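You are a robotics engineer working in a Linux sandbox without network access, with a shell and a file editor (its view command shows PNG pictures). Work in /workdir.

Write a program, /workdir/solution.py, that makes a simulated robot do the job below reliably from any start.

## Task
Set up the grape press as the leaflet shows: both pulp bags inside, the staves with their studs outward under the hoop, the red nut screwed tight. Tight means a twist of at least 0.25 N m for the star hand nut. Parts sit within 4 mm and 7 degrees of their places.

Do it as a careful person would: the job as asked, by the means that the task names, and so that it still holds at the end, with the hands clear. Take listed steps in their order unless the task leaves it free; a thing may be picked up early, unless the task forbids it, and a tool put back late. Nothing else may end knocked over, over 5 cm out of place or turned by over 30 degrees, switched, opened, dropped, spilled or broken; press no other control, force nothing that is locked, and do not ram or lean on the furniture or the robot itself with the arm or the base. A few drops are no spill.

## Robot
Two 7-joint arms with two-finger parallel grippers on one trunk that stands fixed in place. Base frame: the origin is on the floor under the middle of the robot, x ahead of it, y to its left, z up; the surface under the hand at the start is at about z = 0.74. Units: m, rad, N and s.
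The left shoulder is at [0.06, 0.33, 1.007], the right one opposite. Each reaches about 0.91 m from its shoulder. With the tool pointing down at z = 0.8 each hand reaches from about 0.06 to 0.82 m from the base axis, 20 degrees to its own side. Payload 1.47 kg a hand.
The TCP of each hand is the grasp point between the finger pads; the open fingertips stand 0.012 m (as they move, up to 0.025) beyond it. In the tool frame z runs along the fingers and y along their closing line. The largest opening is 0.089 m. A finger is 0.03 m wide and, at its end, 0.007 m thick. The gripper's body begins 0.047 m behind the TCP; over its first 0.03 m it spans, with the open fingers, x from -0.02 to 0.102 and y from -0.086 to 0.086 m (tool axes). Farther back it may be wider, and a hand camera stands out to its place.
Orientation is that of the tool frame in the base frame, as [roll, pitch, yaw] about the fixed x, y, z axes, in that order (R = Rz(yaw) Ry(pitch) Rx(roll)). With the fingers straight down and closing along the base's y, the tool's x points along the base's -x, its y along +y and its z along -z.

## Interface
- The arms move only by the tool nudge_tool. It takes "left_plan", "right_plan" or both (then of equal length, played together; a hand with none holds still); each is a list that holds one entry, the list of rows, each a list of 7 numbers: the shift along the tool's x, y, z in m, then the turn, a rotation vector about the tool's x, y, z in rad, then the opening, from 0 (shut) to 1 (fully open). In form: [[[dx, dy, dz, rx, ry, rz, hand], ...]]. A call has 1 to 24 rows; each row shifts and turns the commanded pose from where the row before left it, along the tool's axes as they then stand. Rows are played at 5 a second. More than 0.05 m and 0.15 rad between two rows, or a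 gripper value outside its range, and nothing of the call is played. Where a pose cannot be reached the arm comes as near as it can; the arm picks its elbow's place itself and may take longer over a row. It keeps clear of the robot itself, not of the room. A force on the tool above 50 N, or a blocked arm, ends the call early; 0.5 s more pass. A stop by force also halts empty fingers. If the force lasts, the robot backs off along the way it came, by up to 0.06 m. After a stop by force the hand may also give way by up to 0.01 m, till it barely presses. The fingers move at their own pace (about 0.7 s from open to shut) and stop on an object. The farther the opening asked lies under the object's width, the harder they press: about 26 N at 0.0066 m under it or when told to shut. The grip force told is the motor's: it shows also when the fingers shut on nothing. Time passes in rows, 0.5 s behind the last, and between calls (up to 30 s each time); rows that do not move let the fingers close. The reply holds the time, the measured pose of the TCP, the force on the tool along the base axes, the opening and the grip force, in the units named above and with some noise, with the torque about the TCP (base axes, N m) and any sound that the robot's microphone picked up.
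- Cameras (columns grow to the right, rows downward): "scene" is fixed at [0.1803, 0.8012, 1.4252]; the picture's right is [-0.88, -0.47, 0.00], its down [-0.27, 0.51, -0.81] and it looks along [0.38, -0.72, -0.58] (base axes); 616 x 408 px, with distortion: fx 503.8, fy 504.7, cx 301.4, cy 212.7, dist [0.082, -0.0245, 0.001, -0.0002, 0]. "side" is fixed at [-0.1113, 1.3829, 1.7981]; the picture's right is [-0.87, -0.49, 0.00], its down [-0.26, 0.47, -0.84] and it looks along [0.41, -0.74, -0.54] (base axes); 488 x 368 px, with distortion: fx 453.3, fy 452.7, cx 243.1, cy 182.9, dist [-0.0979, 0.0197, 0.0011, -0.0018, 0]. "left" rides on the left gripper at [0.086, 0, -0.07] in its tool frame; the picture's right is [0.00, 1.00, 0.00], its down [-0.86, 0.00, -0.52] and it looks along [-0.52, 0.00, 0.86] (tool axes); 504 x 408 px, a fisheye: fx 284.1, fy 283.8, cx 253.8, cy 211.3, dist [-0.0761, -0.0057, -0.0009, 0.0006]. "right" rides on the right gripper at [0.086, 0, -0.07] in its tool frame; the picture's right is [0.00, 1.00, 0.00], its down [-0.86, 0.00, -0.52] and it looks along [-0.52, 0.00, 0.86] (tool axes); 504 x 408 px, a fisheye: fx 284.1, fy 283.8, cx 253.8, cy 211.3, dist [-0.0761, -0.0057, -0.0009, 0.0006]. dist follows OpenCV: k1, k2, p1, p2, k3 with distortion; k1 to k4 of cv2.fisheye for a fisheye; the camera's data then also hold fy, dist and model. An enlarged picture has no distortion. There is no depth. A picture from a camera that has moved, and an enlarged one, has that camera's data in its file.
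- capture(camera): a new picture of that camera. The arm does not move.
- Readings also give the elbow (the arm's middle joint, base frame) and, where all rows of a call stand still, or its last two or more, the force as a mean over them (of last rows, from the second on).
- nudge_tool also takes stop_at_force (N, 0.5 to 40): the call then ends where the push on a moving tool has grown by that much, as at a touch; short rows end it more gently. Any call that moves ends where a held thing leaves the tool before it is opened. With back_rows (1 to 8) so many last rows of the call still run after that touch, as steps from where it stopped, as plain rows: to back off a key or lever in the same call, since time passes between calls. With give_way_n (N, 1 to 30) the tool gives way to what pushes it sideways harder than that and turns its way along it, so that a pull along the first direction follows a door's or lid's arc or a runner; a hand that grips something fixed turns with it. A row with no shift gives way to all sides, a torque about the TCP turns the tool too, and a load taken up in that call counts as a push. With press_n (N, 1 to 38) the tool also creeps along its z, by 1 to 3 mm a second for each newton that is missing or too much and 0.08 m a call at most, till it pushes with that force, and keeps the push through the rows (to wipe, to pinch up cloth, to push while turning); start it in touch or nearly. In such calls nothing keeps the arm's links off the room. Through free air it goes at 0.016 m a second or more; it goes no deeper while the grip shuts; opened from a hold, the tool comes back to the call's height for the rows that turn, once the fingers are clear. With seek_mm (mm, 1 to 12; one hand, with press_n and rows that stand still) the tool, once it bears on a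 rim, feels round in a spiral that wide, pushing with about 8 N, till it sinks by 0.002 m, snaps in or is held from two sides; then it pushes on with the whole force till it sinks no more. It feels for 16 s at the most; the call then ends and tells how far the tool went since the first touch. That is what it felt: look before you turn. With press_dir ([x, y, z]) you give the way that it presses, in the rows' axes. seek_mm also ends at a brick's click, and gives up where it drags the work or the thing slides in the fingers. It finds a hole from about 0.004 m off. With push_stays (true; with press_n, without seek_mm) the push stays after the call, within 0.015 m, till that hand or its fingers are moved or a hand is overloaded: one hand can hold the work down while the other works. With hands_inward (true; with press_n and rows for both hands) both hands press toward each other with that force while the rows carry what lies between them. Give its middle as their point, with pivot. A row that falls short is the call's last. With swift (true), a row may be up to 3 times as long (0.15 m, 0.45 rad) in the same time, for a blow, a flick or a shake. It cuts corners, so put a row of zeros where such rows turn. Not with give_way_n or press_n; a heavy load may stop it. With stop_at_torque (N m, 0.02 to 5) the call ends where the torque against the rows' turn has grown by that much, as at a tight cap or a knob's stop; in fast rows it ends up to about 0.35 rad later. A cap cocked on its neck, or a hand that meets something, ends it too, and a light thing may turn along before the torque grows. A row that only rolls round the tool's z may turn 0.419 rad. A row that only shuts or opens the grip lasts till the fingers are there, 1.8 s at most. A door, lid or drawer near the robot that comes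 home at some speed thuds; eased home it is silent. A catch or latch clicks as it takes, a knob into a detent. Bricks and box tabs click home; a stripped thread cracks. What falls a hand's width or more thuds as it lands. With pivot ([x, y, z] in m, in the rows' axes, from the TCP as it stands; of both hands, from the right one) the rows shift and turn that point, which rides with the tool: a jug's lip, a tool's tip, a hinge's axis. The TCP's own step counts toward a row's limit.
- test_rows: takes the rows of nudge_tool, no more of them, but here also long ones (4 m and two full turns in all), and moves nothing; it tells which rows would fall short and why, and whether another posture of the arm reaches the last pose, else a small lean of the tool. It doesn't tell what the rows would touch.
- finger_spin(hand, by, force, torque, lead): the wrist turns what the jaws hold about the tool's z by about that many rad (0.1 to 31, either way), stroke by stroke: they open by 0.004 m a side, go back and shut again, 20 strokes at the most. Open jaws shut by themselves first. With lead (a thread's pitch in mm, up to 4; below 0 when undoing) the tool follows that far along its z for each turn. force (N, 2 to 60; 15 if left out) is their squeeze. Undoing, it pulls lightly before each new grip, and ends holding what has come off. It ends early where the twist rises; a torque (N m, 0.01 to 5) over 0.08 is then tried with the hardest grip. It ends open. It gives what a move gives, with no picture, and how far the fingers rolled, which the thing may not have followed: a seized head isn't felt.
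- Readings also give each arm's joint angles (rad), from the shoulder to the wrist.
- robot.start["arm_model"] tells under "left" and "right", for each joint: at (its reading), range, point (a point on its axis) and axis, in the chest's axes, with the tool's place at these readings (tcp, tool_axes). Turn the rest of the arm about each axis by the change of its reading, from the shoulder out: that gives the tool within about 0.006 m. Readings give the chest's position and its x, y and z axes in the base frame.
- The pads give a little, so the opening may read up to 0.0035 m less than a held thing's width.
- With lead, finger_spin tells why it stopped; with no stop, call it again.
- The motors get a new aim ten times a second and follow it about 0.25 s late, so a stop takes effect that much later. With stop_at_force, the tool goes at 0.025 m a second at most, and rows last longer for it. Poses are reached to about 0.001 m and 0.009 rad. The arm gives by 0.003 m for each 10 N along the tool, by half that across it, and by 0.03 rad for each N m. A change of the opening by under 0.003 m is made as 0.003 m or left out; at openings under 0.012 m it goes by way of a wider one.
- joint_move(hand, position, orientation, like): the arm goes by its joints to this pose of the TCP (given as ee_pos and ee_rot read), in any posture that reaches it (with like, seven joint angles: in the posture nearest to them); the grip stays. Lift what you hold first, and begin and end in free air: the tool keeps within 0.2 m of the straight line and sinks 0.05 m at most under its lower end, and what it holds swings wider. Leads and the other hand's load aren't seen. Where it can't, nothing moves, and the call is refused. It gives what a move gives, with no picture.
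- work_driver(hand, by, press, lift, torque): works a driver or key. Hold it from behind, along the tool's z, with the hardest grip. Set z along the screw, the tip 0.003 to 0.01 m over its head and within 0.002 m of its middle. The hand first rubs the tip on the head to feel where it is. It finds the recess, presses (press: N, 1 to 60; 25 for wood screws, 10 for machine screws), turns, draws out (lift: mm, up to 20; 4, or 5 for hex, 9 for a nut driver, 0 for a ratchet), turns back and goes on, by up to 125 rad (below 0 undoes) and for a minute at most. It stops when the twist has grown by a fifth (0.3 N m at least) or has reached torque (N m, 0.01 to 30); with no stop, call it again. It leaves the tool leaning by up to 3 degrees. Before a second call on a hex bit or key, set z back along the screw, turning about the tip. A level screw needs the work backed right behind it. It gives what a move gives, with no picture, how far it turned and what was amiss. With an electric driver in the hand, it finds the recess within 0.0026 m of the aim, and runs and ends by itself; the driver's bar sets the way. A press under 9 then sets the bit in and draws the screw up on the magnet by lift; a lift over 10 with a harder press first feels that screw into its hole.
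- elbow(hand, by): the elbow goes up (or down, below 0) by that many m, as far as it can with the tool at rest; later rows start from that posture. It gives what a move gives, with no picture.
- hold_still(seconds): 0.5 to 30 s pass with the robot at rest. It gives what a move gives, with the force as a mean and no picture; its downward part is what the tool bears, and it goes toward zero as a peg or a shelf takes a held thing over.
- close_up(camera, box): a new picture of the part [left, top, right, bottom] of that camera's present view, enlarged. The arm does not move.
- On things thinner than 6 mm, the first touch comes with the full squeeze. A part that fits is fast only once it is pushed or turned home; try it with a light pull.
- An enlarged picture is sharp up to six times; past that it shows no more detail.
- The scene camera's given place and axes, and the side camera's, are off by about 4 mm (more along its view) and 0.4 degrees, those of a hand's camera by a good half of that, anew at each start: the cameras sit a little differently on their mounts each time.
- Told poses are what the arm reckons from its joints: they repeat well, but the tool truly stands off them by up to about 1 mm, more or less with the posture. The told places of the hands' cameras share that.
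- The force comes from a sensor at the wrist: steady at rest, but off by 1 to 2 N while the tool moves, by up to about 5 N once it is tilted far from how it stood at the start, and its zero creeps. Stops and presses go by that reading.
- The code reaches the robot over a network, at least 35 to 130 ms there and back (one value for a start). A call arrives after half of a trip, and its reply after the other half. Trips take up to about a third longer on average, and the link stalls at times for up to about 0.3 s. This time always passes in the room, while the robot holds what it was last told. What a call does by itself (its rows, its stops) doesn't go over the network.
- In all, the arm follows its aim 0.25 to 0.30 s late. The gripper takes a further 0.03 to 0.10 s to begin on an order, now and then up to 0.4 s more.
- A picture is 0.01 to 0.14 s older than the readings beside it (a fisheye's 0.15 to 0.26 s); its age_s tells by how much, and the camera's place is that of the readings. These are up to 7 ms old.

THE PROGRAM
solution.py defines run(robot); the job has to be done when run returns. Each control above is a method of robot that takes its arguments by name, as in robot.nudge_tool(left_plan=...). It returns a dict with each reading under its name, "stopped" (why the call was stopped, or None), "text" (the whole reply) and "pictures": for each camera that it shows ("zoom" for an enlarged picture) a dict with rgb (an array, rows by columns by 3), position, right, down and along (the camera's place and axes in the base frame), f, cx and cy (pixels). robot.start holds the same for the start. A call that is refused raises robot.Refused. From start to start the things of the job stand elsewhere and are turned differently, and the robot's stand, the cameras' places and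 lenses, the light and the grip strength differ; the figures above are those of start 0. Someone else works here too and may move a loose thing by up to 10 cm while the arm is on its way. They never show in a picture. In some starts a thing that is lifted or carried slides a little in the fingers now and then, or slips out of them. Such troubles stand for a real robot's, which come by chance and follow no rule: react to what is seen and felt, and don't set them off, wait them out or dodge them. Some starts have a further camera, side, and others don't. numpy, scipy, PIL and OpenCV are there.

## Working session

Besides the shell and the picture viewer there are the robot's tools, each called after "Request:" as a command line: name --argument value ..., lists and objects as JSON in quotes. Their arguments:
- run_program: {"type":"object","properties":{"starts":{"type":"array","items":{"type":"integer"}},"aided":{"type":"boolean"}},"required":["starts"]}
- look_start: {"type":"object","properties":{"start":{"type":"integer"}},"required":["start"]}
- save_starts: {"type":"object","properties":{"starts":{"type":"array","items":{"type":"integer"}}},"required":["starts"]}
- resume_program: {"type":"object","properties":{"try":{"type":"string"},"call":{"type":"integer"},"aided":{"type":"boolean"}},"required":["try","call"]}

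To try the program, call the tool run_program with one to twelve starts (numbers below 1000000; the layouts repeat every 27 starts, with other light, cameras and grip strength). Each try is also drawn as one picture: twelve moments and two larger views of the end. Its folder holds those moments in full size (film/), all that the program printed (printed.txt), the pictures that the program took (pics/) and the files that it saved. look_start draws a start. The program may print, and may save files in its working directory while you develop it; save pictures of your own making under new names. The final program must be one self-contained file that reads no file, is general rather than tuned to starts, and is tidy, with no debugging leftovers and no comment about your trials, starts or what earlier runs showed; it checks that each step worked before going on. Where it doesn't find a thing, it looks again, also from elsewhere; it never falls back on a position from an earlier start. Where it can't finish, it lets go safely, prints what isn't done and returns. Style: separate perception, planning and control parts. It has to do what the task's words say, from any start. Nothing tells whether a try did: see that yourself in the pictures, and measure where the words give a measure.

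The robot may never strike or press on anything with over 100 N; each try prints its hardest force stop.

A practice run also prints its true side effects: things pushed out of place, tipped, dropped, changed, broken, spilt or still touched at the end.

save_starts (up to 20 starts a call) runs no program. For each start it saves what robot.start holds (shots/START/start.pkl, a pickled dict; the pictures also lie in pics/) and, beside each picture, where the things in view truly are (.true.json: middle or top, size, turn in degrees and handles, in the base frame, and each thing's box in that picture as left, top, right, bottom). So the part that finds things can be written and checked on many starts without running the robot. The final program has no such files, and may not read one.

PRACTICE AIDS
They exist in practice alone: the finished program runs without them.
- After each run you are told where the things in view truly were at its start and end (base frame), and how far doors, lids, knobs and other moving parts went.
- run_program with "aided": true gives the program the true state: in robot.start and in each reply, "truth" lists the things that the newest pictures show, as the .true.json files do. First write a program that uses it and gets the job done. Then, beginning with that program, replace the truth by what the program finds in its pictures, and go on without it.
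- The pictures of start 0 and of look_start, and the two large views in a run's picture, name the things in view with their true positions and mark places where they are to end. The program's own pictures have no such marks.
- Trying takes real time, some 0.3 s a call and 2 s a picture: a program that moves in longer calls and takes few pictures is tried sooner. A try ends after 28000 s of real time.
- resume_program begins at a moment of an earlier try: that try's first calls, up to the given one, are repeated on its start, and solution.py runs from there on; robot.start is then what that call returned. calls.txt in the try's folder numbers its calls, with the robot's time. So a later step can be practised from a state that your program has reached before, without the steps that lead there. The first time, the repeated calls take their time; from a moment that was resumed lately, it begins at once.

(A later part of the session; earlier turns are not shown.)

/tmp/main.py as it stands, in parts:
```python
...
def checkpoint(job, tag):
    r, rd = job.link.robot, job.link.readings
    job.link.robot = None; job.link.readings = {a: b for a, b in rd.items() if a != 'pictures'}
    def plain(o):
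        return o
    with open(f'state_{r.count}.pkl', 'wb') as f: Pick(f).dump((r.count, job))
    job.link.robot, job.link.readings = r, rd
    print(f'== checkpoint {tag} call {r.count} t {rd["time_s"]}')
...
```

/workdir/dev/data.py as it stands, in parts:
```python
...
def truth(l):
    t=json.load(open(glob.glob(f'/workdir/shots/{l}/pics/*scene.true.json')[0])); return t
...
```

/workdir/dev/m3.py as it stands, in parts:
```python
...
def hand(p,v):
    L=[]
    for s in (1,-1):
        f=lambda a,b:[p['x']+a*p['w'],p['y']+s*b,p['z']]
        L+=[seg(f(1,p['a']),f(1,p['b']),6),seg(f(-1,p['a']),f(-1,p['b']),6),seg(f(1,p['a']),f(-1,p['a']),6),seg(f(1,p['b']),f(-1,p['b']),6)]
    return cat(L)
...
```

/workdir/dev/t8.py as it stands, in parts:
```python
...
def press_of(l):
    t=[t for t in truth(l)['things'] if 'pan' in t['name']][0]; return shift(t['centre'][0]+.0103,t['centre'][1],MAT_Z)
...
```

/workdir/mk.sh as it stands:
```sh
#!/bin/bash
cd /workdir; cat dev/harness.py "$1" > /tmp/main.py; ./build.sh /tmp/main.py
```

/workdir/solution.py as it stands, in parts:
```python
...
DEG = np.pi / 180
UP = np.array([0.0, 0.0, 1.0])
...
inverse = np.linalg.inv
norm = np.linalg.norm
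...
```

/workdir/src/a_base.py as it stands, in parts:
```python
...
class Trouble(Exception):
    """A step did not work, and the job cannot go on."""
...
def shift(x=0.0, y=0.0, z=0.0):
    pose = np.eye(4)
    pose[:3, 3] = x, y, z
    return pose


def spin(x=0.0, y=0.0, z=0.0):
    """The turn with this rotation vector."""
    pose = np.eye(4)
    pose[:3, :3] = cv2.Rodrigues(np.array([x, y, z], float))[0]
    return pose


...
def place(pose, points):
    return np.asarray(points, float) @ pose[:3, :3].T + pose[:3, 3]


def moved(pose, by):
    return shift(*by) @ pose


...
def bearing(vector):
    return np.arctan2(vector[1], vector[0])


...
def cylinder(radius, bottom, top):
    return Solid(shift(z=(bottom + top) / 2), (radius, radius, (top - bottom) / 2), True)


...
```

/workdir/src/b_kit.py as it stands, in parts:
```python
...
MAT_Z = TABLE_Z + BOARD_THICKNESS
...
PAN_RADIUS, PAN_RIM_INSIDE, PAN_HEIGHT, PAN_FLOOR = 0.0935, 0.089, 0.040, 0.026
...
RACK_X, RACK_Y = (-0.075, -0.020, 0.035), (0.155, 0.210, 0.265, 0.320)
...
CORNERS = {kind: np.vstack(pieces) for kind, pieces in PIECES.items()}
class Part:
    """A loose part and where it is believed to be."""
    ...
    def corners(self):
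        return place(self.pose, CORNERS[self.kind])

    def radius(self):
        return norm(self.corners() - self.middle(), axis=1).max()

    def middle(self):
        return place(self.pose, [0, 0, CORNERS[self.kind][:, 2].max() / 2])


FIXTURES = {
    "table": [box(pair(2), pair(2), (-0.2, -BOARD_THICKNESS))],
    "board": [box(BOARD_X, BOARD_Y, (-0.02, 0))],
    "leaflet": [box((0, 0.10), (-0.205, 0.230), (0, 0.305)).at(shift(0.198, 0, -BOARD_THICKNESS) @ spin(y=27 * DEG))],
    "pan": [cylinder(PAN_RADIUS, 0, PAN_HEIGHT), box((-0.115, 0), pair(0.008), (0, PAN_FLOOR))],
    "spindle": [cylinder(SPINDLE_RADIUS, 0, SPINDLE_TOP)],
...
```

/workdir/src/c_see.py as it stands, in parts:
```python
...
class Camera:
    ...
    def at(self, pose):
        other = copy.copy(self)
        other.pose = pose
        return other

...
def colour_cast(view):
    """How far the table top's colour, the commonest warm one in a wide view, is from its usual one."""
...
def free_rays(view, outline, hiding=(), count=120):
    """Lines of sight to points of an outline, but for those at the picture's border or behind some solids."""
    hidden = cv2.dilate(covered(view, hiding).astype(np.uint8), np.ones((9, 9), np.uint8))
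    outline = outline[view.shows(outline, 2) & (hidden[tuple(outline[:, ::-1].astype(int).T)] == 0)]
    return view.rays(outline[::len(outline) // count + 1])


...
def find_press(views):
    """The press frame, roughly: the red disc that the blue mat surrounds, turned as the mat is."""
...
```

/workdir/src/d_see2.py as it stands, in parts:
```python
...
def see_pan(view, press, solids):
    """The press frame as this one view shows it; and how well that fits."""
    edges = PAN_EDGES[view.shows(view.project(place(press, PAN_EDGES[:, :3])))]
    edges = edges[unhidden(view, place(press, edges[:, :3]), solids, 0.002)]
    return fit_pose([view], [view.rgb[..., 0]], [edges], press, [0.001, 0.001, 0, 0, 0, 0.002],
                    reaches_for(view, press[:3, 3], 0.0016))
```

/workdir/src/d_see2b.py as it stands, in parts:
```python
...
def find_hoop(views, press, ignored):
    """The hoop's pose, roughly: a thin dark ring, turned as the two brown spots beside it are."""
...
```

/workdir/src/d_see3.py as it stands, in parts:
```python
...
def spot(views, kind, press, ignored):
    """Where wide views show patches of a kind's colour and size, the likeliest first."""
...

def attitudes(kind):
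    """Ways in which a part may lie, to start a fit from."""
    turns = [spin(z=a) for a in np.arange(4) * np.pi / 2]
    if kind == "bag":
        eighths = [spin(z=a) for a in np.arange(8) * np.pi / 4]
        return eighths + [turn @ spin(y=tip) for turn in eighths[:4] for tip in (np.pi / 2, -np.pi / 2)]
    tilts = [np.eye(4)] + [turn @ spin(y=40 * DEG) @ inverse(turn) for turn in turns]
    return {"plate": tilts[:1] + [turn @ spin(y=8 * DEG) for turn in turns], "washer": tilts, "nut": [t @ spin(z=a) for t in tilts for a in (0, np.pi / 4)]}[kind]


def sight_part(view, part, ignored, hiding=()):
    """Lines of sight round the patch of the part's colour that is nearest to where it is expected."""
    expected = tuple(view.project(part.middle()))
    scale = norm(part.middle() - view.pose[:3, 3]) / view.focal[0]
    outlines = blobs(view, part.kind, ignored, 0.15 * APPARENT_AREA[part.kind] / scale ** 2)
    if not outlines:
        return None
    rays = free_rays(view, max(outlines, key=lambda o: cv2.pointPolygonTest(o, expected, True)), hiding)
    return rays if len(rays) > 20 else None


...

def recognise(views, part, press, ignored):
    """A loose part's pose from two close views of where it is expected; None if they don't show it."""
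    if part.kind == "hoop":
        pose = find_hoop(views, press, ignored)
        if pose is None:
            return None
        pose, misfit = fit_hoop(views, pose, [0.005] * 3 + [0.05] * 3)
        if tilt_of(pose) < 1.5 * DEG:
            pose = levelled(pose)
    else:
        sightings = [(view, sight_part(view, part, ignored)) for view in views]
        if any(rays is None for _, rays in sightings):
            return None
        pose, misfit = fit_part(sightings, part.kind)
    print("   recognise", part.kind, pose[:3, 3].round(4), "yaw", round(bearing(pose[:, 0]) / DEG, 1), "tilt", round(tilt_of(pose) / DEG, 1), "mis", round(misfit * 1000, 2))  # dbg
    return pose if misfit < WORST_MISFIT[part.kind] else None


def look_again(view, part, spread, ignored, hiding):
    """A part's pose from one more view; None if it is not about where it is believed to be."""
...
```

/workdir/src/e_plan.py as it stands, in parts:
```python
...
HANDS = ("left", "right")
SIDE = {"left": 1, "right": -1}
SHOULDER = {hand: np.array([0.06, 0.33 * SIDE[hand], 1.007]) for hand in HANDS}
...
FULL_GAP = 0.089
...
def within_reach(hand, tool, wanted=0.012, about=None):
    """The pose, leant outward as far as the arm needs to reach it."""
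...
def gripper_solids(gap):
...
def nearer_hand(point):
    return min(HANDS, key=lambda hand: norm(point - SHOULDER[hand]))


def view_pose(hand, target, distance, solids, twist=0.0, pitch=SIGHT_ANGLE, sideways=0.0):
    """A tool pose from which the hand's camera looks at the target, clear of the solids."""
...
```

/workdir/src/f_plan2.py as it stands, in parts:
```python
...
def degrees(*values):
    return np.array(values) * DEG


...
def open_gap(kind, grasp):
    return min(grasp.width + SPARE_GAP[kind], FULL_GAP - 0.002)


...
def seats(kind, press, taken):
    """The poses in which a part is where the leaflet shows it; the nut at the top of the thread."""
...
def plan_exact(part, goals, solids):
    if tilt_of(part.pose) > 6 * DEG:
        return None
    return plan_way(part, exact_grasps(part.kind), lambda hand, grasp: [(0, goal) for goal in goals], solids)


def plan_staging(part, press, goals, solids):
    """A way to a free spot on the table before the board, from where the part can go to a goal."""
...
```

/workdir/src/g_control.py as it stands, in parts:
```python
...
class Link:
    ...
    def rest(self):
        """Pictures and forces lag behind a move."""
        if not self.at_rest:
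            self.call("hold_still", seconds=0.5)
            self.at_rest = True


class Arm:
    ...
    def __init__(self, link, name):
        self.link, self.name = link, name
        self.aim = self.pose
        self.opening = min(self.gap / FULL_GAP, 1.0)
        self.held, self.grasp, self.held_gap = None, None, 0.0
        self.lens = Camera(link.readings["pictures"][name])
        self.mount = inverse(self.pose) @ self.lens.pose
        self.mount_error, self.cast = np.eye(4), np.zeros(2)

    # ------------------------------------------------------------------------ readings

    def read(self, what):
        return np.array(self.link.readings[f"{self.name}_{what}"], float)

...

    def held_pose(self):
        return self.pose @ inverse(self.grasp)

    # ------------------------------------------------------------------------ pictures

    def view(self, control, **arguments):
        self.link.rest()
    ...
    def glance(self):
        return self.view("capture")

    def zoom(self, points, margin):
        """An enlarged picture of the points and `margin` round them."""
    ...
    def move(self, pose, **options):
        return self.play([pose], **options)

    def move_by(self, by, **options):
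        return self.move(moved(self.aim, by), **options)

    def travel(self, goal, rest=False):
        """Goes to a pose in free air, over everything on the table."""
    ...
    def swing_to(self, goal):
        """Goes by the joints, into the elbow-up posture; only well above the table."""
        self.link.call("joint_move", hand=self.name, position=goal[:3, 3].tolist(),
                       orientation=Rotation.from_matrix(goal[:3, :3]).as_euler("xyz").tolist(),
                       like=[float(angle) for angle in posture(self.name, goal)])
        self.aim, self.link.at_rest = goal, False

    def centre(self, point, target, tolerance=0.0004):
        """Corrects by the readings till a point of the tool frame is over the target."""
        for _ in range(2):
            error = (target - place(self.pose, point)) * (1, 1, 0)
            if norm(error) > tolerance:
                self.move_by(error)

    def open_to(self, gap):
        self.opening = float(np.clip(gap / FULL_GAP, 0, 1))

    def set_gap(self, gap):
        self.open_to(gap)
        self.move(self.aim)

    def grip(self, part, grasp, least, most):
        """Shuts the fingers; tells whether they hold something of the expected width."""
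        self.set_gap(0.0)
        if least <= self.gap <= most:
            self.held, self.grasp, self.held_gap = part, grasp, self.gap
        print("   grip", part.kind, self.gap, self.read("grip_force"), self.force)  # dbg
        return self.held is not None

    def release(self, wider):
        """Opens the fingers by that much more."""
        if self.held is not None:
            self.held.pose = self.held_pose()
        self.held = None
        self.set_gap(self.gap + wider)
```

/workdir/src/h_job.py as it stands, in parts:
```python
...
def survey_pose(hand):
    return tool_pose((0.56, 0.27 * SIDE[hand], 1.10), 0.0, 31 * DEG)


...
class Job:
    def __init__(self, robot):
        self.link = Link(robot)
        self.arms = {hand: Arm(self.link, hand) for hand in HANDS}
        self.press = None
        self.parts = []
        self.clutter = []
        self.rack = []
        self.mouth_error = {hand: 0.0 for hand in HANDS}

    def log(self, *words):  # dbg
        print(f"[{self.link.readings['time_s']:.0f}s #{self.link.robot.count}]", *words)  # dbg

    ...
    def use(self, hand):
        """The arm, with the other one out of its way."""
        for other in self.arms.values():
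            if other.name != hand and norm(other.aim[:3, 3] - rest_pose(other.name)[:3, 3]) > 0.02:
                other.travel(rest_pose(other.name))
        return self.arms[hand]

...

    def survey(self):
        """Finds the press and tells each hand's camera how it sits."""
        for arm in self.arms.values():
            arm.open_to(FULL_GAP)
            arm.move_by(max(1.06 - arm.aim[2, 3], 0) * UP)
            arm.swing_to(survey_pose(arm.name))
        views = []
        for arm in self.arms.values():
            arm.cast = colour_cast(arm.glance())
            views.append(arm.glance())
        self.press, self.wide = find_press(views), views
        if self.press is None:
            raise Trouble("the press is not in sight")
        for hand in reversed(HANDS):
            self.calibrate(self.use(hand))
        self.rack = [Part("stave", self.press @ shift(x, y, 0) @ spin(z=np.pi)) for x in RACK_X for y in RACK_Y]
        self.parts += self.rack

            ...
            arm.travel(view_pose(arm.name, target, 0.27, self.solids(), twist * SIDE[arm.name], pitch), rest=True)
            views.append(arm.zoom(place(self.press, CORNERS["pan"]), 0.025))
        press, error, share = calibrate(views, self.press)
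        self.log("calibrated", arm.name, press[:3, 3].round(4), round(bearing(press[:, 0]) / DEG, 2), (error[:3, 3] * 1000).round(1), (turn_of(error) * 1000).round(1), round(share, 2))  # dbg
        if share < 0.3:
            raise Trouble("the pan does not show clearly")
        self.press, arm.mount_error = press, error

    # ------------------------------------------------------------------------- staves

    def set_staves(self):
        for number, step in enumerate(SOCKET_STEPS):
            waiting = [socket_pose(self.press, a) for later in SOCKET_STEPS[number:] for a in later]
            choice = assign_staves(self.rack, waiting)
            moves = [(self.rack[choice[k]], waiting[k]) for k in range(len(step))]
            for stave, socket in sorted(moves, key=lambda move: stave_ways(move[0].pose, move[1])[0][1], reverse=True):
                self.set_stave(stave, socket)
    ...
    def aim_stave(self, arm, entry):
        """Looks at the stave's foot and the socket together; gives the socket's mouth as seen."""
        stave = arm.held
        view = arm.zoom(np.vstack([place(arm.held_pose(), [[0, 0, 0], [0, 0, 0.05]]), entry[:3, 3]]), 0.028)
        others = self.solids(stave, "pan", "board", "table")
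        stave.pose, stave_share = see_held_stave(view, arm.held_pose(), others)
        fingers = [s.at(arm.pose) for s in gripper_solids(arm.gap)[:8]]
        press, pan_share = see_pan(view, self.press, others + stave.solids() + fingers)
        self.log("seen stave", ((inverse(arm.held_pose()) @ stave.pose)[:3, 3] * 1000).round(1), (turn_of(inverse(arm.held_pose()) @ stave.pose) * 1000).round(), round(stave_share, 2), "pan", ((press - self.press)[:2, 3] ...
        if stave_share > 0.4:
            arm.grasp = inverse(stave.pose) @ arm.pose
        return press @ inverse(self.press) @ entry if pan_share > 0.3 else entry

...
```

View /workdir/start0/pics/000_scene.png

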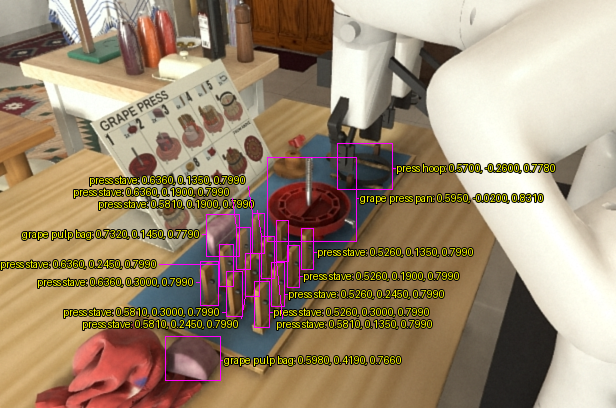

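```bash
cd /workdir/dev && cat data.py t6.py && python3 - <<'E'
from t8 import *
for l in range(27):
    press=press_of(l); s=''
    for t in truth(l)['things']:
        if 'bag' in t['name']:
            c=np.array(t['centre'])-press[:3,3]
            s+=f" | ({c[0]:+.3f},{c[1]:+.3f},{c[2]:+.3f}) yaw {t['yaw']:6.1f} tilt {t['tilt']:5.1f} dist {norm((np.array(t['centre'])-SHOULDER['left'])[:2]):.3f}"
    print(l,press[:2,3].round(3),s)
E
```

```text
import glob,json,pickle,numpy as np,cv2
def truth(l):
    t=json.load(open(glob.glob(f'/workdir/shots/{l}/pics/*scene.true.json')[0])); return t
def pic(f):
    d=json.load(open(f[:-4]+'.json')); d['rgb']=cv2.imread(f)[...,::-1].copy(); return d
def survey(l):
    r=glob.glob(f'/workdir/runs/0[01][901]_start{l+27}')[0]
    return [pic(r+'/pics/'+n+'.png') for n in ('004_left','006_right','007_zoom')]
from lib import *
import sys
def data(st):
    run=f'015_start{st}'; L=logs(run); n=max(int(f.split('_')[-1][:-4]) for f in glob.glob(f'../runs/{run}/state_*')); J=state(run,n)
    return J,[(k,p,[viewof(run,i,J,L) for i in ns]) for k,p,ns in J.found]
def over(v,pose,kind,rays=None):
    im=cv2.resize(np.ascontiguousarray((v.rgb[...,::-1]*1.2).clip(0,255).astype(np.uint8)),None,fx=1,fy=1)
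    for pc in PIECES[kind]:
        cv2.polylines(im,[cv2.convexHull((v.project(place(pose,pc))*16).astype(np.int32))],True,(0,255,0),1,cv2.LINE_AA,4)
    if rays is not None: dots(v,v.pose[:3,3]+rays,(255,0,255),im)
    return im
if __name__=='__main__':
  kinds=sys.argv[1].split(','); ims=[]
  for st in (54,55,59,62,67,69,70,77):
    J,D=data(st); ign=[s.at(J.press) for s in FIXTURES['leaflet']+FIXTURES['pan'][:1]]
    T=[t for t in truth(st%27)['things'] if 'bag' in t['name']]
    for k,p,V in D:
        if k not in kinds: continue
        part=Part(k,shift(*p[:2],MAT_Z)); t=time.time()
        S=[(v,sight_part(v,part,ign)) for v in V]
        if any(r is None for _,r in S): print(st,k,'none'); continue
        pose,m=fit_part(S,k); part.pose=pose
        tr=min(T,key=lambda t:norm(t['centre']-part.middle()))
        print(st,k,part.middle().round(4),'yaw',round(bearing(pose[:,0])/DEG,1),'tilt',round(tilt_of(pose)/DEG,1),'low',round(part.corners()[:,2].min(),4),'mis',round(m*1000,2),'t',round(time.time()-t,1),(((part.middle()-tr['centre'])*1000).round(1),tr['yaw'],tr['tilt']) if k=='bag' else '')
        ims+=[over(v,pose,k,r) for v,r in S]
  print(ims[0].shape); sheet(ims,8,size=250 if len(ims)>16 else 400) if len(ims)>16 else sheet(ims,4,size=400)
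0 [ 0.605 -0.02 ]  | (-0.007,+0.439,+0.014) yaw -168.0 tilt  75.0 dist 0.545 | (+0.127,+0.165,+0.027) yaw  -90.0 tilt   0.0 dist 0.697
1 [0.606 0.   ]  | (+0.194,+0.333,+0.026) yaw -180.0 tilt  14.0 dist 0.740 | (+0.127,+0.166,+0.027) yaw  -90.0 tilt   0.0 dist 0.693
2 [ 0.655 -0.07 ]  | (+0.115,+0.320,+0.027) yaw  -56.0 tilt   0.0 dist 0.714 | (+0.148,+0.058,+0.027) yaw  -81.0 tilt   0.0 dist 0.818
3 [ 0.605 -0.02 ]  | (+0.144,+0.326,+0.027) yaw -167.0 tilt   0.0 dist 0.689 | (+0.104,+0.199,+0.027) yaw   14.0 tilt   0.0 dist 0.666
4 [ 0.655 -0.07 ]  | (+0.175,+0.306,+0.027) yaw  136.0 tilt   0.0 dist 0.776 | (+0.127,+0.165,+0.027) yaw  -90.0 tilt   0.0 dist 0.759
5 [ 0.655 -0.07 ]  | (+0.122,+0.451,+0.008) yaw    0.0 tilt  90.0 dist 0.719 | (+0.127,+0.165,+0.027) yaw  -90.0 tilt   0.0 dist 0.759
6 [ 0.655 -0.07 ]  | (+0.156,+0.352,+0.027) yaw  -83.0 tilt   0.0 dist 0.753 | (+0.131,+0.199,+0.027) yaw    2.0 tilt   0.0 dist 0.753
7 [0.655 0.03 ]  | (+0.026,+0.391,+0.027) yaw -167.0 tilt   0.0 dist 0.628 | (+0.095,+0.199,+0.027) yaw   96.0 tilt   0.0 dist 0.697
8 [ 0.654 -0.159]  | (+0.195,+0.316,+0.026) yaw  120.0 tilt  15.0 dist 0.808 | (+0.110,+0.173,+0.027) yaw  -95.0 tilt   0.0 dist 0.772
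9 [0.655 0.03 ]  | (+0.201,+0.305,+0.025) yaw   39.0 tilt  11.0 dist 0.796 | (+0.102,+0.190,+0.027) yaw -136.0 tilt   0.0 dist 0.706
10 [ 0.655 -0.07 ]  | (+0.093,+0.360,+0.027) yaw  114.0 tilt   0.0 dist 0.689 | (+0.147,+0.169,+0.027) yaw  -76.0 tilt   0.0 dist 0.777
11 [ 0.655 -0.07 ]  | (+0.155,+0.359,+0.027) yaw   39.0 tilt   0.0 dist 0.751 | (+0.105,+0.168,+0.027) yaw   44.0 tilt   0.0 dist 0.737
12 [0.655 0.03 ]  | (+0.153,+0.293,+0.027) yaw -177.0 tilt   0.0 dist 0.748 | (+0.139,+0.037,+0.027) yaw   75.0 tilt   0.0 dist 0.780
13 [ 0.655 -0.07 ]  | (+0.241,+0.358,+0.008) yaw   84.0 tilt  90.0 dist 0.837 | (+0.135,+0.136,+0.027) yaw   -5.0 tilt   0.0 dist 0.776
14 [ 0.605 -0.02 ]  | (+0.148,+0.354,+0.027) yaw   38.0 tilt   0.0 dist 0.693 | (+0.097,+0.171,+0.027) yaw  -66.0 tilt   0.0 dist 0.666
15 [ 0.651 -0.075]  | (+0.164,+0.303,+0.027) yaw   93.0 tilt   0.0 dist 0.762 | (+0.154,+0.144,+0.027) yaw   74.0 tilt   0.0 dist 0.789
16 [0.655 0.13 ]  | (+0.164,+0.380,+0.027) yaw -111.0 tilt   0.0 dist 0.780 | (+0.110,+0.166,+0.027) yaw  169.0 tilt   0.0 dist 0.706
17 [0.655 0.119]  | (+0.067,+0.396,+0.027) yaw -153.0 tilt   0.0 dist 0.687 | (+0.130,+0.222,+0.027) yaw  113.0 tilt   0.0 dist 0.725
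18 [0.605 0.08 ]  | (+0.103,+0.289,+0.027) yaw  -90.0 tilt   0.0 dist 0.649 | (+0.140,+0.048,+0.027) yaw  101.0 tilt   0.0 dist 0.714
19 [ 0.605 -0.02 ]  | (+0.133,+0.391,+0.027) yaw    5.0 tilt   0.0 dist 0.679 | (+0.127,+0.165,+0.027) yaw  -90.0 tilt   0.0 dist 0.697
20 [ 0.651 -0.073]  | (+0.172,+0.375,+0.027) yaw -104.0 tilt   0.0 dist 0.764 | (+0.156,+0.119,+0.027) yaw  -95.0 tilt   0.0 dist 0.799
21 [ 0.655 -0.07 ]  | (+0.111,+0.313,+0.027) yaw   -9.0 tilt   0.0 dist 0.711 | (+0.150,+0.045,+0.027) yaw  117.0 tilt   0.0 dist 0.825
22 [0.655 0.03 ]  | (+0.179,+0.350,+0.027) yaw  -97.0 tilt   0.0 dist 0.776 | (+0.096,+0.163,+0.027) yaw  -96.0 tilt   0.0 dist 0.704
23 [ 0.651 -0.013]  | (+0.205,+0.338,+0.024) yaw   29.0 tilt  10.0 dist 0.796 | (+0.103,+0.186,+0.027) yaw -122.0 tilt   0.0 dist 0.712
24 [ 0.655 -0.07 ]  | (+0.122,+0.389,+0.027) yaw  -24.0 tilt   0.0 dist 0.717 | (+0.100,+0.187,+0.027) yaw -102.0 tilt   0.0 dist 0.727
25 [ 0.655 -0.07 ]  | (+0.081,+0.299,+0.027) yaw   99.0 tilt   0.0 dist 0.684 | (+0.149,+0.025,+0.027) yaw   75.0 tilt   0.0 dist 0.833
26 [ 0.655 -0.07 ]  | (+0.144,+0.380,+0.027) yaw  146.0 tilt   0.0 dist 0.739 | (+0.113,+0.247,+0.027) yaw  -40.0 tilt   0.0 dist 0.724
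```

```bash
cd /workdir && python3 - <<'E'
import re
p='src/d_see3.py'; s=open(p).read()
s=s.replace('''def attitudes(kind):''','''def rough_poses(views, kind, press, ignored):
    """Where a part of this kind may lie, by wide views, the likeliest first."""
    if kind == "hoop":
        return [pose for pose in [find_hoop(views, press, ignored)] if pose is not None]
    return [shift(*point[:2], MAT_Z) for point in spot(views, kind, press, ignored)]


def attitudes(kind):''')
s=s.replace('''def recognise(views, part, press, ignored):''','''def recognise(views, part, press, ignored, hiding):''')
s=s.replace('''sightings = [(view, sight_part(view, part, ignored)) for view in views]''','''sightings = [(view, sight_part(view, part, ignored, hiding)) for view in views]''')
s=s.replace('''    rays = free_rays(view, max(outlines, key=lambda o: cv2.pointPolygonTest(o, expected, True)), hiding)
''','''    outline = max(outlines, key=lambda o: cv2.pointPolygonTest(o, expected, True))
    rays = free_rays(view, outline, list(ignored) + in_front(view, part.middle(), hiding))
''')
s=s.replace('''def sight_part(view, part, ignored, hiding=()):''','''def in_front(view, point, solids):
    """Those solids that reach nearer to the camera than the point and stand about in line with it."""
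    eye = view.pose[:3, 3]
    line = eye + np.linspace(0, 1, 40)[:, None] * (point - eye)
    return [s for s in solids if s.distance(line).min() < 0.06 and s.distance(eye) < norm(point - eye)]


def sight_part(view, part, ignored, hiding=()):''')
open(p,'w').write(s)

p='src/g_control.py'; s=open(p).read()
s=s.replace('''        self.mount_error, self.cast = np.eye(4), np.zeros(2)
''','''        self.mount_error, self.cast = np.eye(4), np.zeros(2)
        self.bias = np.eye(4)  # from where things are believed to be to where this arm finds them
''')
s=s.replace('''    def held_pose(self):
        return self.pose @ inverse(self.grasp)
''','''    def held_pose(self):
        return self.pose @ inverse(self.grasp)

    def solids(self):
        return [s.at(self.pose) for s in gripper_solids(self.gap)[:8]]
''')
open(p,'w').write(s)

p='src/h_job.py'; s=open(p).read()
s=s.replace('''        self.mouth_error = {hand: 0.0 for hand in HANDS}
''','')
a=s.index('    def survey(self):'); b=s.index('    # ------------------------------------------------------------------------- staves')
s=s[:a]+'''    def wide_views(self):
        """A look over the whole table with each hand."""
        for arm in self.arms.values():
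            arm.open_to(FULL_GAP)
            arm.move_by(max(1.06 - arm.aim[2, 3], 0) * UP)
            arm.swing_to(survey_pose(arm.name))
        return [arm.glance() for arm in self.arms.values()]

    def survey(self):
        """Finds the press and the loose parts, and tells each hand's camera how it sits."""
        for arm, view in zip(self.arms.values(), self.wide_views()):
            arm.cast = colour_cast(view)
        views = [arm.glance() for arm in self.arms.values()]
        self.press = find_press(views)
        if self.press is None:
            raise Trouble("the press is not in sight")
        self.rack = [Part("stave", self.press @ shift(x, y, 0) @ spin(z=np.pi)) for x in RACK_X for y in RACK_Y]
        self.parts += self.rack
        seen = {hand: self.calibrate(self.use(hand)) for hand in reversed(HANDS)}
        for stave in self.rack:
            stave.pose = seen["left"] @ inverse(self.press) @ stave.pose
        self.press = seen["left"]
        self.arms["right"].bias = seen["right"] @ inverse(self.press)
        for kind in ("bag", "bag", "hoop", "plate", "washer", "nut"):
            part = Part(kind, shift(z=-1))
            part.pose = next(iter(self.candidates(views, part)), part.pose)
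            self.parts.append(part)
            self.log("spotted", kind, place(inverse(self.press), part.pose[:3, 3]).round(3))  # dbg

    def calibrate(self, arm):
        """Gives the press frame as this arm finds it."""
        target, views = place(self.press, PAN_HEIGHT * UP), []
        for twist, pitch in np.array([(-70, 10), (0, 30), (70, 10)]) * DEG:
            arm.travel(view_pose(arm.name, target, 0.27, self.solids(), twist * SIDE[arm.name], pitch), rest=True)
            views.append(arm.zoom(place(self.press, CORNERS["pan"]), 0.025))
        press, arm.mount_error, share = calibrate(views, self.press)
        self.log("calibrated", arm.name, press[:3, 3].round(4), round(bearing(press[:, 0]) / DEG, 2), round(share, 2))  # dbg
        if share < 0.3:
            raise Trouble("the pan does not show clearly")
        return press

    def lookalikes(self, part, margin=0.0):
        """What a picture could pass off for the part."""
        pan = [cylinder(PAN_RADIUS + margin, 0, PAN_HEIGHT)] if margin or part.kind == "nut" else []
        return [s.at(self.press) for s in FIXTURES["leaflet"] + pan]

    def candidates(self, views, part):
        """Where wide views suggest that the part lies."""
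        twins = [other.middle() for other in self.parts if other.kind == part.kind and other is not part]
        return [pose for pose in rough_poses(views, part.kind, self.press, self.lookalikes(part, 0.025))
                if all(norm((pose[:3, 3] - twin)[:2]) > 0.05 for twin in twins)]

    def inspect(self, part):
        """Looks closely, from two sides, for a part about where it is expected; tells whether it is there."""
        arm, views = self.use(nearer_hand(part.middle())), []
        arm.open_to(FULL_GAP)
        stands = [view_pose(arm.name, part.middle(), 0.27, self.solids(), sideways=side) for side in degrees(-18, 18)]
        for stand in sorted(stands, key=lambda pose: norm(pose[:3, 3] - arm.aim[:3, 3])):
            arm.travel(stand, rest=True)
            if not views:
                near = [(norm((pose[:3, 3] - part.middle())[:2]), pose) for pose in self.candidates([arm.glance()], part)]
                distance, pose = min(near, key=lambda one: one[0], default=(0, None))
                if 0.012 < distance < 0.14:
                    self.log("  elsewhere", part.kind, round(distance, 3))  # dbg
                    part.pose = pose
            views.append(arm.zoom(part.middle()[None], part.radius() + 0.025))
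        pose = recognise(views, part, self.press, self.lookalikes(part), self.solids(part, "table", "board"))
        if pose is not None:
            part.pose = pose
        return pose is not None

    def locate(self, part):
        """Finds just how a loose part lies: where it was last seen, or else anywhere on the table."""
        if part.pose[2, 3] > 0 and (self.inspect(part) or self.inspect(part)):
            return
        for part.pose in self.candidates(self.wide_views(), part)[:3]:
            if self.inspect(part):
                return
        raise Trouble(f"the {part.kind} is not to be found")

    # --------------------------------------------------------------- taking and leaving

    def fetch(self, part, goals):
        """Takes up a part so that it can go to one of the goals, by way of a handier spot if need be.
        Gives the arm and its goal."""
        for _ in range(6):
            self.locate(part)
            others = self.solids(part)
            exact = plan_exact(part, goals, others)
            way = exact or plan_staging(part, self.press, goals, others)
            if way is None:
                raise Trouble(f"the {part.kind} lies where no hand can take it")
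            arm = self.use(way.hand)
            self.log("way", part.kind, "exact" if exact else "staging", way.hand, "cost", round(way.cost, 1), "lean", [round(np.arccos(-t[2, 2]) / DEG) for t in (part.pose @ way.grasp.taking, way.goal @ way.grasp.holding)])  # dbg
            if self.take(arm, part, way.grasp):
                if exact:
                    return arm, arm.bias @ way.goal
                self.put_down(arm, way.goal)
        raise Trouble(f"the {part.kind} does not stay in the fingers")

    def take(self, arm, part, grasp):
        """Grips a part and lifts it; tells whether that worked."""
        arm.open_to(open_gap(part.kind, grasp))
        before = within_reach(arm.name, part.pose @ grasp.taking @ shift(z=-APPROACH), 0.004)
        arm.travel(before, rest=True)
        pose = look_again(arm.zoom(part.corners(), 0.015), part, [0.002, 0.002, 0.0005, 0.005, 0.005, 0.02],
                          self.lookalikes(part), self.solids(part, "table", "board") + arm.solids())
        if pose is None or norm(pose[:3, 3] - part.pose[:3, 3]) > 0.008:
            return False
        part.pose = pose
        arm.move(part.pose @ grasp.taking, stop_at_force=5)
        if norm((arm.pose - part.pose @ grasp.taking)[:3, 3]) < 0.004:
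            holding = grasp.holding.copy()
            holding[:3, 3] += holding[:3, :3] @ ((inverse(part.pose @ grasp.taking) @ arm.pose)[:3, 3] * (1, 0, 1))
            if arm.grip(part, holding, grasp.width - 0.008, grasp.width + 0.008):
                arm.move(within_reach(arm.name, moved(arm.aim, 0.03 * UP), 0.004))
                return True
            arm.set_gap(open_gap(part.kind, grasp))
        arm.move(before)
        return False

    def put_down(self, arm, spot):
        """Sets what the hand holds on the table."""
        arm.travel(within_reach(arm.name, moved(spot, 0.012 * UP) @ arm.grasp, 0.004), rest=True)
        arm.move(moved(spot, -0.012 * UP) @ arm.grasp, step=0.002, stop_at_force=2.5)
        self.log("put down", place(inverse(spot), arm.held_pose()[:3, 3]).round(4), arm.force)  # dbg
        self.leave(arm, 0.02)

    @staticmethod
    def leave(arm, wider):
        arm.release(wider)
        arm.move(within_reach(arm.name, arm.aim @ shift(z=-APPROACH), 0.004))

    def see_held(self, arm):
        """Looks whether what the hand holds has slid in the fingers."""
        part = arm.held
        part.pose = arm.held_pose()
        view = arm.zoom(part.corners(), 0.012)
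        across = np.abs(arm.grasp[:3, 1])
        spread = np.concatenate([0.003 - 0.0024 * across, 0.02 + 0.03 * across])
        pose = look_again(view, part, spread, [], arm.solids() + self.solids(part, "table", "board", "pan"))
        if pose is not None:
            part.pose, arm.grasp = pose, inverse(pose) @ arm.pose

    def lower(self, arm, goal, force=3.0, beyond=0.003, step=0.002):
        """Lowers what the hand holds onto its goal; gives how far above that it has come to rest."""
        foot = inverse(arm.grasp)[:3, 3]
        arm.centre(foot, goal[:3, 3])
        arm.move_by((goal[2, 3] - beyond - place(arm.pose, foot)[2]) * UP, step=step, stop_at_force=force)
        self.log("  lowered", ((place(arm.pose, foot) - goal[:3, 3]) * 1000).round(1), arm.force, arm.read("moment"))  # dbg
        return place(arm.pose, foot)[2] - goal[2, 3]

    # --------------------------------------------------------------------------- bags

    def set_bag(self, bag):
        taken = [other.pose for other in self.parts if other.kind == "bag" and other.is_placed]
        arm, pocket = self.fetch(bag, seats("bag", self.press, taken))
        for _ in range(3):
            arm.travel(within_reach(arm.name, pocket @ shift(0.014, 0, 0.028) @ arm.grasp, 0.004), rest=True)
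            self.see_held(arm)
            arm.move(pocket @ shift(0, 0, 0.020) @ arm.grasp, stop_at_force=4)
            if self.lower(arm, pocket) < 0.004:
                self.leave(arm, 0.004)
                bag.is_placed = True
                return
            arm.move_by(0.015 * UP)
        raise Trouble("a bag does not go into the pan")

'''+s[b:]
s=s.replace('''        fingers = [s.at(arm.pose) for s in gripper_solids(arm.gap)[:8]]
        press, pan_share = see_pan(view, self.press, others + stave.solids() + fingers)
''','''        press, pan_share = see_pan(view, arm.bias @ self.press, others + stave.solids() + arm.solids())
''')
s=s.replace("return press @ inverse(self.press) @ entry if pan_share > 0.3 else entry","return (press @ inverse(self.press) if pan_share > 0.3 else arm.bias) @ entry")
open(p,'w').write(s)
E
cat > dev/m_c.py <<'E'
def main(robot):
    job = Job(robot); job.survey(); checkpoint(job, 'survey')
    for bag in [p for p in job.parts if p.kind == 'bag']:
        job.set_bag(bag)
        arm = job.use('left')
        if job.inspect(bag): job.log('bag ends', [(place(inverse(g), bag.pose[:3, 3]) * 1000).round(1) for g in seats('bag', job.press, [])])
        checkpoint(job, 'bag')
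E
./mk.sh dev/m_c.py
```

```text
(no output)
```

Request:
run_program --starts '[57,56,73]'

```text
start 57: the program ran to its end; ended at 169 s after 95 calls; force stops 0; side effects: none; picture: runs/016_start57/film.png
truly, at the start (base frame, m): grape press pan middle [0.595, -0.02, 0.831], turned -90.0 degrees; grape pulp bag middle [0.749, 0.306, 0.779], turned -167.0 degrees; grape pulp bag middle [0.708, 0.179, 0.779], turned 14.0 degrees; press stave middle [0.526, 0.3, 0.799], turned -90.0 degrees; press stave middle [0.526, 0.245, 0.799], turned -90.0 degrees; press stave middle [0.526, 0.19, 0.799], turned -90.0 degrees; press stave middle [0.526, 0.135, 0.799], turned -90.0 degrees; press stave middle [0.581, 0.3, 0.799], turned -90.0 degrees; press stave middle [0.581, 0.245, 0.799], turned -90.0 degrees; press stave middle [0.581, 0.19, 0.799], turned -90.0 degrees; press stave middle [0.581, 0.135, 0.799], turned -90.0 degrees; press stave middle [0.636, 0.3, 0.799], turned -90.0 degrees; press stave middle [0.636, 0.245, 0.799], turned -90.0 degrees; press stave middle [0.636, 0.19, 0.799], turned -90.0 degrees; press stave middle [0.636, 0.135, 0.799], turned -90.0 degrees; press hoop middle [0.57, -0.26, 0.778], turned -90.0 degrees
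truly, at the end (base frame, m): grape press pan middle [0.595, -0.02, 0.831], turned -90.0 degrees; grape pulp bag middle [0.577, -0.02, 0.805], turned 91.0 degrees; grape pulp bag middle [0.636, -0.019, 0.805], turned -90.0 degrees; press stave middle [0.526, 0.3, 0.799], turned -90.0 degrees; press stave middle [0.526, 0.245, 0.799], turned -90.0 degrees; press stave middle [0.526, 0.19, 0.799], turned -90.0 degrees; press stave middle [0.526, 0.135, 0.799], turned -90.0 degrees; press stave middle [0.581, 0.3, 0.799], turned -90.0 degrees; press stave middle [0.581, 0.245, 0.799], turned -90.0 degrees; press stave middle [0.581, 0.19, 0.799], turned -90.0 degrees; press stave middle [0.581, 0.135, 0.799], turned -90.0 degrees; press stave middle [0.636, 0.3, 0.799], turned -90.0 degrees; press stave middle [0.636, 0.245, 0.799], turned -90.0 degrees; press stave middle [0.636, 0.19, 0.799], turned -90.0 degrees; press stave middle [0.636, 0.135, 0.799], turned -90.0 degrees; press hoop middle [0.57, -0.26, 0.778], turned -90.0 degrees
[24s #16] calibrated right [ 0.6053 -0.0192  0.752 ] 0.07 0.94
   elbow reset [ 1.262  0.143 -0.691  2.149  0.241  0.365 -0.18 ]
[43s #25] calibrated left [ 0.6059 -0.0201  0.752 ] 0.34 0.89
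[43s #25] spotted bag [0.103 0.196 0.   ]
[43s #25] spotted bag [0.142 0.331 0.   ]
[43s #25] spotted hoop [-0.03  -0.236  0.008]
[43s #25] spotted plate [ 0.114 -0.16   0.   ]
[43s #25] spotted washer [ 0.204 -0.288  0.   ]
[43s #25] spotted nut [ 0.115 -0.415  0.   ]
== checkpoint survey call 25 t 43.1
   recognise bag [0.7095 0.1789 0.7523] yaw 104.0 tilt 0.0 mis 0.29
[50s #30] way bag staging left cost 1.0 lean [0, 0]
   again bag [ 0.1 -0.1  0.1] [-0.2 -0.1  0.2] mis 0.22
   grip bag 0.0396 28.1 [ 0.3 -0.1  0. ]
[66s #37] put down [-0.0003 -0.0003  0.0023] [ 0.2 -0.2  0. ]
   elbow reset [ 0.6   -0.775 -0.735  2.367 -0.559  1.26   0.372]
   recognise bag [ 0.4194 -0.0208  0.7401] yaw 59.0 tilt 0.0 mis 0.25
   elbow reset [-0.145 -0.639  1.133  2.608  0.367  0.489 -0.065]
[89s #50] way bag exact left cost 0.9 lean [10, 10]
   again bag [-0.3 -0.5 -0.4] [-0.  -0.1  0.8] mis 0.23
   grip bag 0.0384 28.0 [-1.3 -0.5  0.3]
   again bag [ 4.5 -7.6  8.2] [-9.5 -2.5  1.6] mis 2.51
[108s #59]   lowered [ 1.1 -0.1  0.1] [ 0.7 -0.4  0.5] [0.09 0.02 0.  ]
   elbow reset [ 0.771 -0.895 -0.817  2.349 -0.686  1.358  0.485]
   recognise bag [ 0.6369 -0.0039  0.8099] yaw 34.9 tilt 23.4 mis 2.55
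== checkpoint bag call 69 t 124.8
   recognise bag [0.7498 0.3057 0.7514] yaw -76.3 tilt 0.0 mis 0.28
[134s #75] way bag exact left cost 0.9 lean [10, 10]
   again bag [-0.1 -0.4  0.9] [-0.  -0.   0.1] mis 0.24
   grip bag 0.0384 27.4 [-0.6  0.6  0.3]
   again bag [ 0.8 -0.1  0.6] [-2.5 -1.3  1.6] mis 2.3
[156s #87]   lowered [ 0.6 -0.   0.2] [ 0.  -0.3  0.4] [0.12 0.01 0.  ]
   recognise bag [ 0.5883 -0.0306  0.7882] yaw -176.2 tilt 34.3 mis 1.97
== checkpoint bag call 95 t 168.7
real 369 {'nudge_tool': 300, 'joint_move': 28, 'hold_still': 2, 'capture': 13, 'close_up': 23}

start 56: the program ran to its end; ended at 215 s after 122 calls; force stops 0; side effects: none; picture: runs/016_start56/film.png
truly, at the start (base frame, m): grape press pan middle [0.645, -0.07, 0.831], turned -90.0 degrees; grape pulp bag middle [0.77, 0.25, 0.779], turned -56.0 degrees; grape pulp bag middle [0.803, -0.012, 0.779], turned -81.0 degrees; press stave middle [0.576, 0.25, 0.799], turned -90.0 degrees; press stave middle [0.576, 0.195, 0.799], turned -90.0 degrees; press stave middle [0.576, 0.14, 0.799], turned -90.0 degrees; press stave middle [0.576, 0.085, 0.799], turned -90.0 degrees; press stave middle [0.631, 0.25, 0.799], turned -90.0 degrees; press stave middle [0.631, 0.195, 0.799], turned -90.0 degrees; press stave middle [0.631, 0.14, 0.799], turned -90.0 degrees; press stave middle [0.631, 0.085, 0.799], turned -90.0 degrees; press stave middle [0.686, 0.25, 0.799], turned -90.0 degrees; press stave middle [0.686, 0.195, 0.799], turned -90.0 degrees; press stave middle [0.686, 0.14, 0.799], turned -90.0 degrees; press stave middle [0.686, 0.085, 0.799], turned -90.0 degrees; press hoop middle [0.62, -0.31, 0.778], turned -90.0 degrees
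truly, at the end (base frame, m): grape press pan middle [0.645, -0.07, 0.831], turned -90.0 degrees; grape pulp bag middle [0.627, -0.07, 0.805], turned 90.0 degrees; grape pulp bag middle [0.684, -0.07, 0.805], turned -89.0 degrees; press stave middle [0.576, 0.25, 0.799], turned -90.0 degrees; press stave middle [0.576, 0.195, 0.799], turned -90.0 degrees; press stave middle [0.576, 0.14, 0.799], turned -90.0 degrees; press stave middle [0.576, 0.085, 0.799], turned -90.0 degrees; press stave middle [0.631, 0.25, 0.799], turned -90.0 degrees; press stave middle [0.631, 0.195, 0.799], turned -90.0 degrees; press stave middle [0.631, 0.14, 0.799], turned -90.0 degrees; press stave middle [0.631, 0.085, 0.799], turned -90.0 degrees; press stave middle [0.686, 0.25, 0.799], turned -90.0 degrees; press stave middle [0.686, 0.195, 0.799], turned -90.0 degrees; press stave middle [0.686, 0.14, 0.799], turned -90.0 degrees; press stave middle [0.686, 0.085, 0.799], turned -90.0 degrees; press hoop middle [0.62, -0.31, 0.778], turned -90.0 degrees
71  1.122]
[44s #26] calibrated left [ 0.655  -0.0704  0.752 ] -0.04 0.92
[44s #26] spotted bag [ 0.114  0.319 -0.   ]
[44s #26] spotted bag [ 0.141  0.057 -0.   ]
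[44s #26] spotted hoop [-0.032 -0.242  0.008]
[44s #26] spotted plate [ 0.11  -0.162 -0.   ]
[44s #26] spotted washer [ 0.18  -0.372 -0.   ]
[44s #26] spotted nut [ 0.105 -0.424 -0.   ]
== checkpoint survey call 26 t 43.5
   elbow reset [ 1.023  0.923 -0.801  0.906  0.471  1.33   1.07 ]
   recognise bag [0.77   0.2494 0.7522] yaw 34.3 tilt 0.0 mis 0.26
[53s #33] way bag staging left cost 1.6 lean [10, 10]
   again bag [-0.  -0.1  0.4] [-0.1 -0.3 -0.2] mis 0.21
   grip bag 0.0396 28.1 [-0.8  0.   0.1]
[73s #41] put down [ 0.0004 -0.0002  0.0014] [ 0.   0.2 -0.6]
   elbow reset [ 1.162 -0.182 -0.696  2.449  0.543  0.511 -0.576]
   recognise bag [ 0.4684 -0.0096  0.7401] yaw 90.2 tilt 0.0 mis 0.3
[88s #51] way bag exact right cost 1.0 lean [10, 10]
   elbow reset [-0.089 -0.248  0.949  2.466 -0.389  0.469  0.463]
   again bag [ 13.3 -32.   43.5] [ -0.  -12.2  -0.4] mis 2.21
[98s #57]   elsewhere bag 0.07
   recognise bag [0.4268 0.0574 0.7389] yaw 87.4 tilt 0.0 mis 0.31
[101s #60] way bag exact right cost 1.1 lean [10, 10]
   elbow reset [ 0.244 -0.166  0.623  2.445 -0.579  0.525  0.606]
   again bag [-0.6 -0.2 -0.2] [-0.2  0.1  0.3] mis 0.24
   grip bag 0.038 28.1 [0.2 0.2 0.1]
   again bag [ 0.8  0.7 -0.5] [ 0.8 -0.5  0.5] mis 0.26
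[124s #72]   lowered [ 0.  -0.1 -1.5] [-0.1 -0.3  1.3] [-0.01  0.05 -0.01]
== checkpoint bag call 80 t 136.8
   recognise bag [ 0.8043 -0.0124  0.7518] yaw 8.7 tilt 0.0 mis 0.29
[147s #86] way bag staging left cost 7.4 lean [32, 30]
   again bag [-0.7 -0.5  0.2] [-0.  -0.1  0.5] mis 0.21
   grip bag 0.0449 27.9 [ 0.7  0.  -0.3]
[166s #93] put down [0.0005 0.0004 0.0034] [ 0.4 -0.1 -0.5]
   recognise bag [ 0.4649 -0.0089  0.7392] yaw -1.9 tilt 0.0 mis 0.28
[179s #101] way bag exact right cost 1.1 lean [10, 10]
   elbow reset [-0.147 -0.279  1.009  2.464 -0.311  0.466  0.401]
   again bag [-0.5  0.2 -0.1] [-0.1  0.   0. ] mis 0.24
   grip bag 0.038 27.9 [ 0.  -0.5  0.2]
   again bag [1.5 0.1 1.1] [-0.7 -0.8  1.1] mis 0.63
[201s #114]   lowered [-0.4  1.1  0.4] [ 0.1 -0.2  0. ] [-0.01 -0.02  0.  ]
   recognise bag [ 0.6892 -0.0723  0.7866] yaw 5.5 tilt 14.1 mis 1.56
[214s #122] bag ends [array([ 5.2, -1.9,  8.6]), array([-63.2,   1.9,   8.6])]
== checkpoint bag call 122 t 214.4
real 485 {'nudge_tool': 401, 'joint_move': 31, 'hold_still': 2, 'capture': 15, 'close_up': 31}

start 73: the program ran to its end; ended at 90 s after 58 calls; force stops 1, the hardest at 114 N; side effects: must bag is still touched; picture: runs/016_start73/film.png
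truly, at the start (base frame, m): grape press pan middle [0.595, -0.02, 0.831], turned -90.0 degrees; grape pulp bag middle [0.738, 0.371, 0.779], turned 5.0 degrees; grape pulp bag middle [0.732, 0.145, 0.779], turned -90.0 degrees; press stave middle [0.526, 0.3, 0.799], turned -90.0 degrees; press stave middle [0.526, 0.245, 0.799], turned -90.0 degrees; press stave middle [0.526, 0.19, 0.799], turned -90.0 degrees; press stave middle [0.526, 0.135, 0.799], turned -90.0 degrees; press stave middle [0.581, 0.3, 0.799], turned -90.0 degrees; press stave middle [0.581, 0.245, 0.799], turned -90.0 degrees; press stave middle [0.581, 0.19, 0.799], turned -90.0 degrees; press stave middle [0.581, 0.135, 0.799], turned -90.0 degrees; press stave middle [0.636, 0.3, 0.799], turned -90.0 degrees; press stave middle [0.636, 0.245, 0.799], turned -90.0 degrees; press stave middle [0.636, 0.19, 0.799], turned -90.0 degrees; press stave middle [0.636, 0.135, 0.799], turned -90.0 degrees; press hoop middle [0.57, -0.26, 0.778], turned -90.0 degrees
truly, at the end (base frame, m): grape press pan middle [0.595, -0.02, 0.831], turned -90.0 degrees; grape pulp bag middle [0.738, 0.371, 0.779], turned 5.0 degrees; grape pulp bag middle [0.642, -0.012, 0.837], turned -95.0 degrees; press stave middle [0.526, 0.3, 0.799], turned -90.0 degrees; press stave middle [0.526, 0.245, 0.799], turned -90.0 degrees; press stave middle [0.526, 0.19, 0.799], turned -90.0 degrees; press stave middle [0.526, 0.135, 0.799], turned -90.0 degrees; press stave middle [0.581, 0.3, 0.799], turned -90.0 degrees; press stave middle [0.581, 0.245, 0.799], turned -90.0 degrees; press stave middle [0.581, 0.19, 0.799], turned -90.0 degrees; press stave middle [0.581, 0.135, 0.799], turned -90.0 degrees; press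 stave middle [0.636, 0.3, 0.799], turned -90.0 degrees; press stave middle [0.636, 0.245, 0.799], turned -90.0 degrees; press stave middle [0.636, 0.19, 0.799], turned -90.0 degrees; press stave middle [0.636, 0.135, 0.799], turned -90.0 degrees; press hoop middle [0.57, -0.26, 0.778], turned -90.0 degrees
[25s #16] calibrated right [ 0.6052 -0.0197  0.752 ] -0.31 0.89
   elbow reset [ 1.194  0.141 -0.618  2.145  0.206  0.36  -0.154]
[45s #26] calibrated left [ 0.6044 -0.0204  0.752 ] 0.21 0.89
[45s #26] spotted bag [0.126 0.165 0.   ]
[45s #26] spotted bag [0.138 0.387 0.   ]
[45s #26] spotted hoop [-0.032 -0.236  0.008]
[45s #26] spotted plate [ 0.11  -0.181  0.   ]
[45s #26] spotted washer [ 0.217 -0.287  0.   ]
[45s #26] spotted nut [ 0.114 -0.429  0.   ]
== checkpoint survey call 26 t 44.6
   recognise bag [0.7321 0.1443 0.7524] yaw 0.1 tilt 0.0 mis 0.18
[52s #31] way bag exact left cost 1.3 lean [10, 10]
   again bag [-0.4 -0.8  0.4] [ 0. -0.  0.] mis 0.18
   grip bag 0.0383 27.3 [-0.3  0.4  0. ]
   again bag [-1.9 -6.9  7. ] [-9.6  1.7  6.6] mis 1.6
[70s #42]   lowered [ 0.   0.4 23.5] [-0.6  0.2  0.1] [ 0.01 -0.05  0.  ]
   STOP stopped in row 11 (left hand): the force on the tool passed its limit at 114 N (the readings are from after the stop); the commanded pose is now the measured one
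   again bag [-7.9  0.7  1.5] [-1.   9.   5.1] mis 1.95
   RESYNC [-6.5 -2.8 -2.9] [-0.014 -0.002  0.004] [ 0.353  0.789  0.232  1.223 -0.18   1.14  -1.094]
[80s #50]   lowered [ 2.8  4.  30.6] [-0.1  1.4 -1.8] [-0.02 -0.07 -0.04]
   again bag [-5.3 -0.2 -0.2] [-0.1  6.9 -1.4] mis 1.59
   RESYNC [-10.3  -3.1  -0.9] [-0.002  0.007 -0.005] [ 0.356  0.707  0.216  1.405 -0.225  0.953 -1.023]
[89s #57]   lowered [ 1.7  3.2 23.1] [-0.9  1.5 -0.1] [-0.25 -0.06 -0.11]
Traceback (most recent call last):
  File "solution.py", line 1687, in run
    try: main(rec)
         ~~~~^^^^^
  File "solution.py", line 1694, in main
    job.set_bag(bag)
    ~~~~~~~~~~~^^^^^
  File "solution.py", line 1555, in set_bag
    raise Trouble("a bag does not go into the pan")
<run_path>.Trouble: a bag does not go into the pan
real 232 {'nudge_tool': 189, 'joint_move': 17, 'hold_still': 2, 'capture': 7, 'close_up': 16}
```

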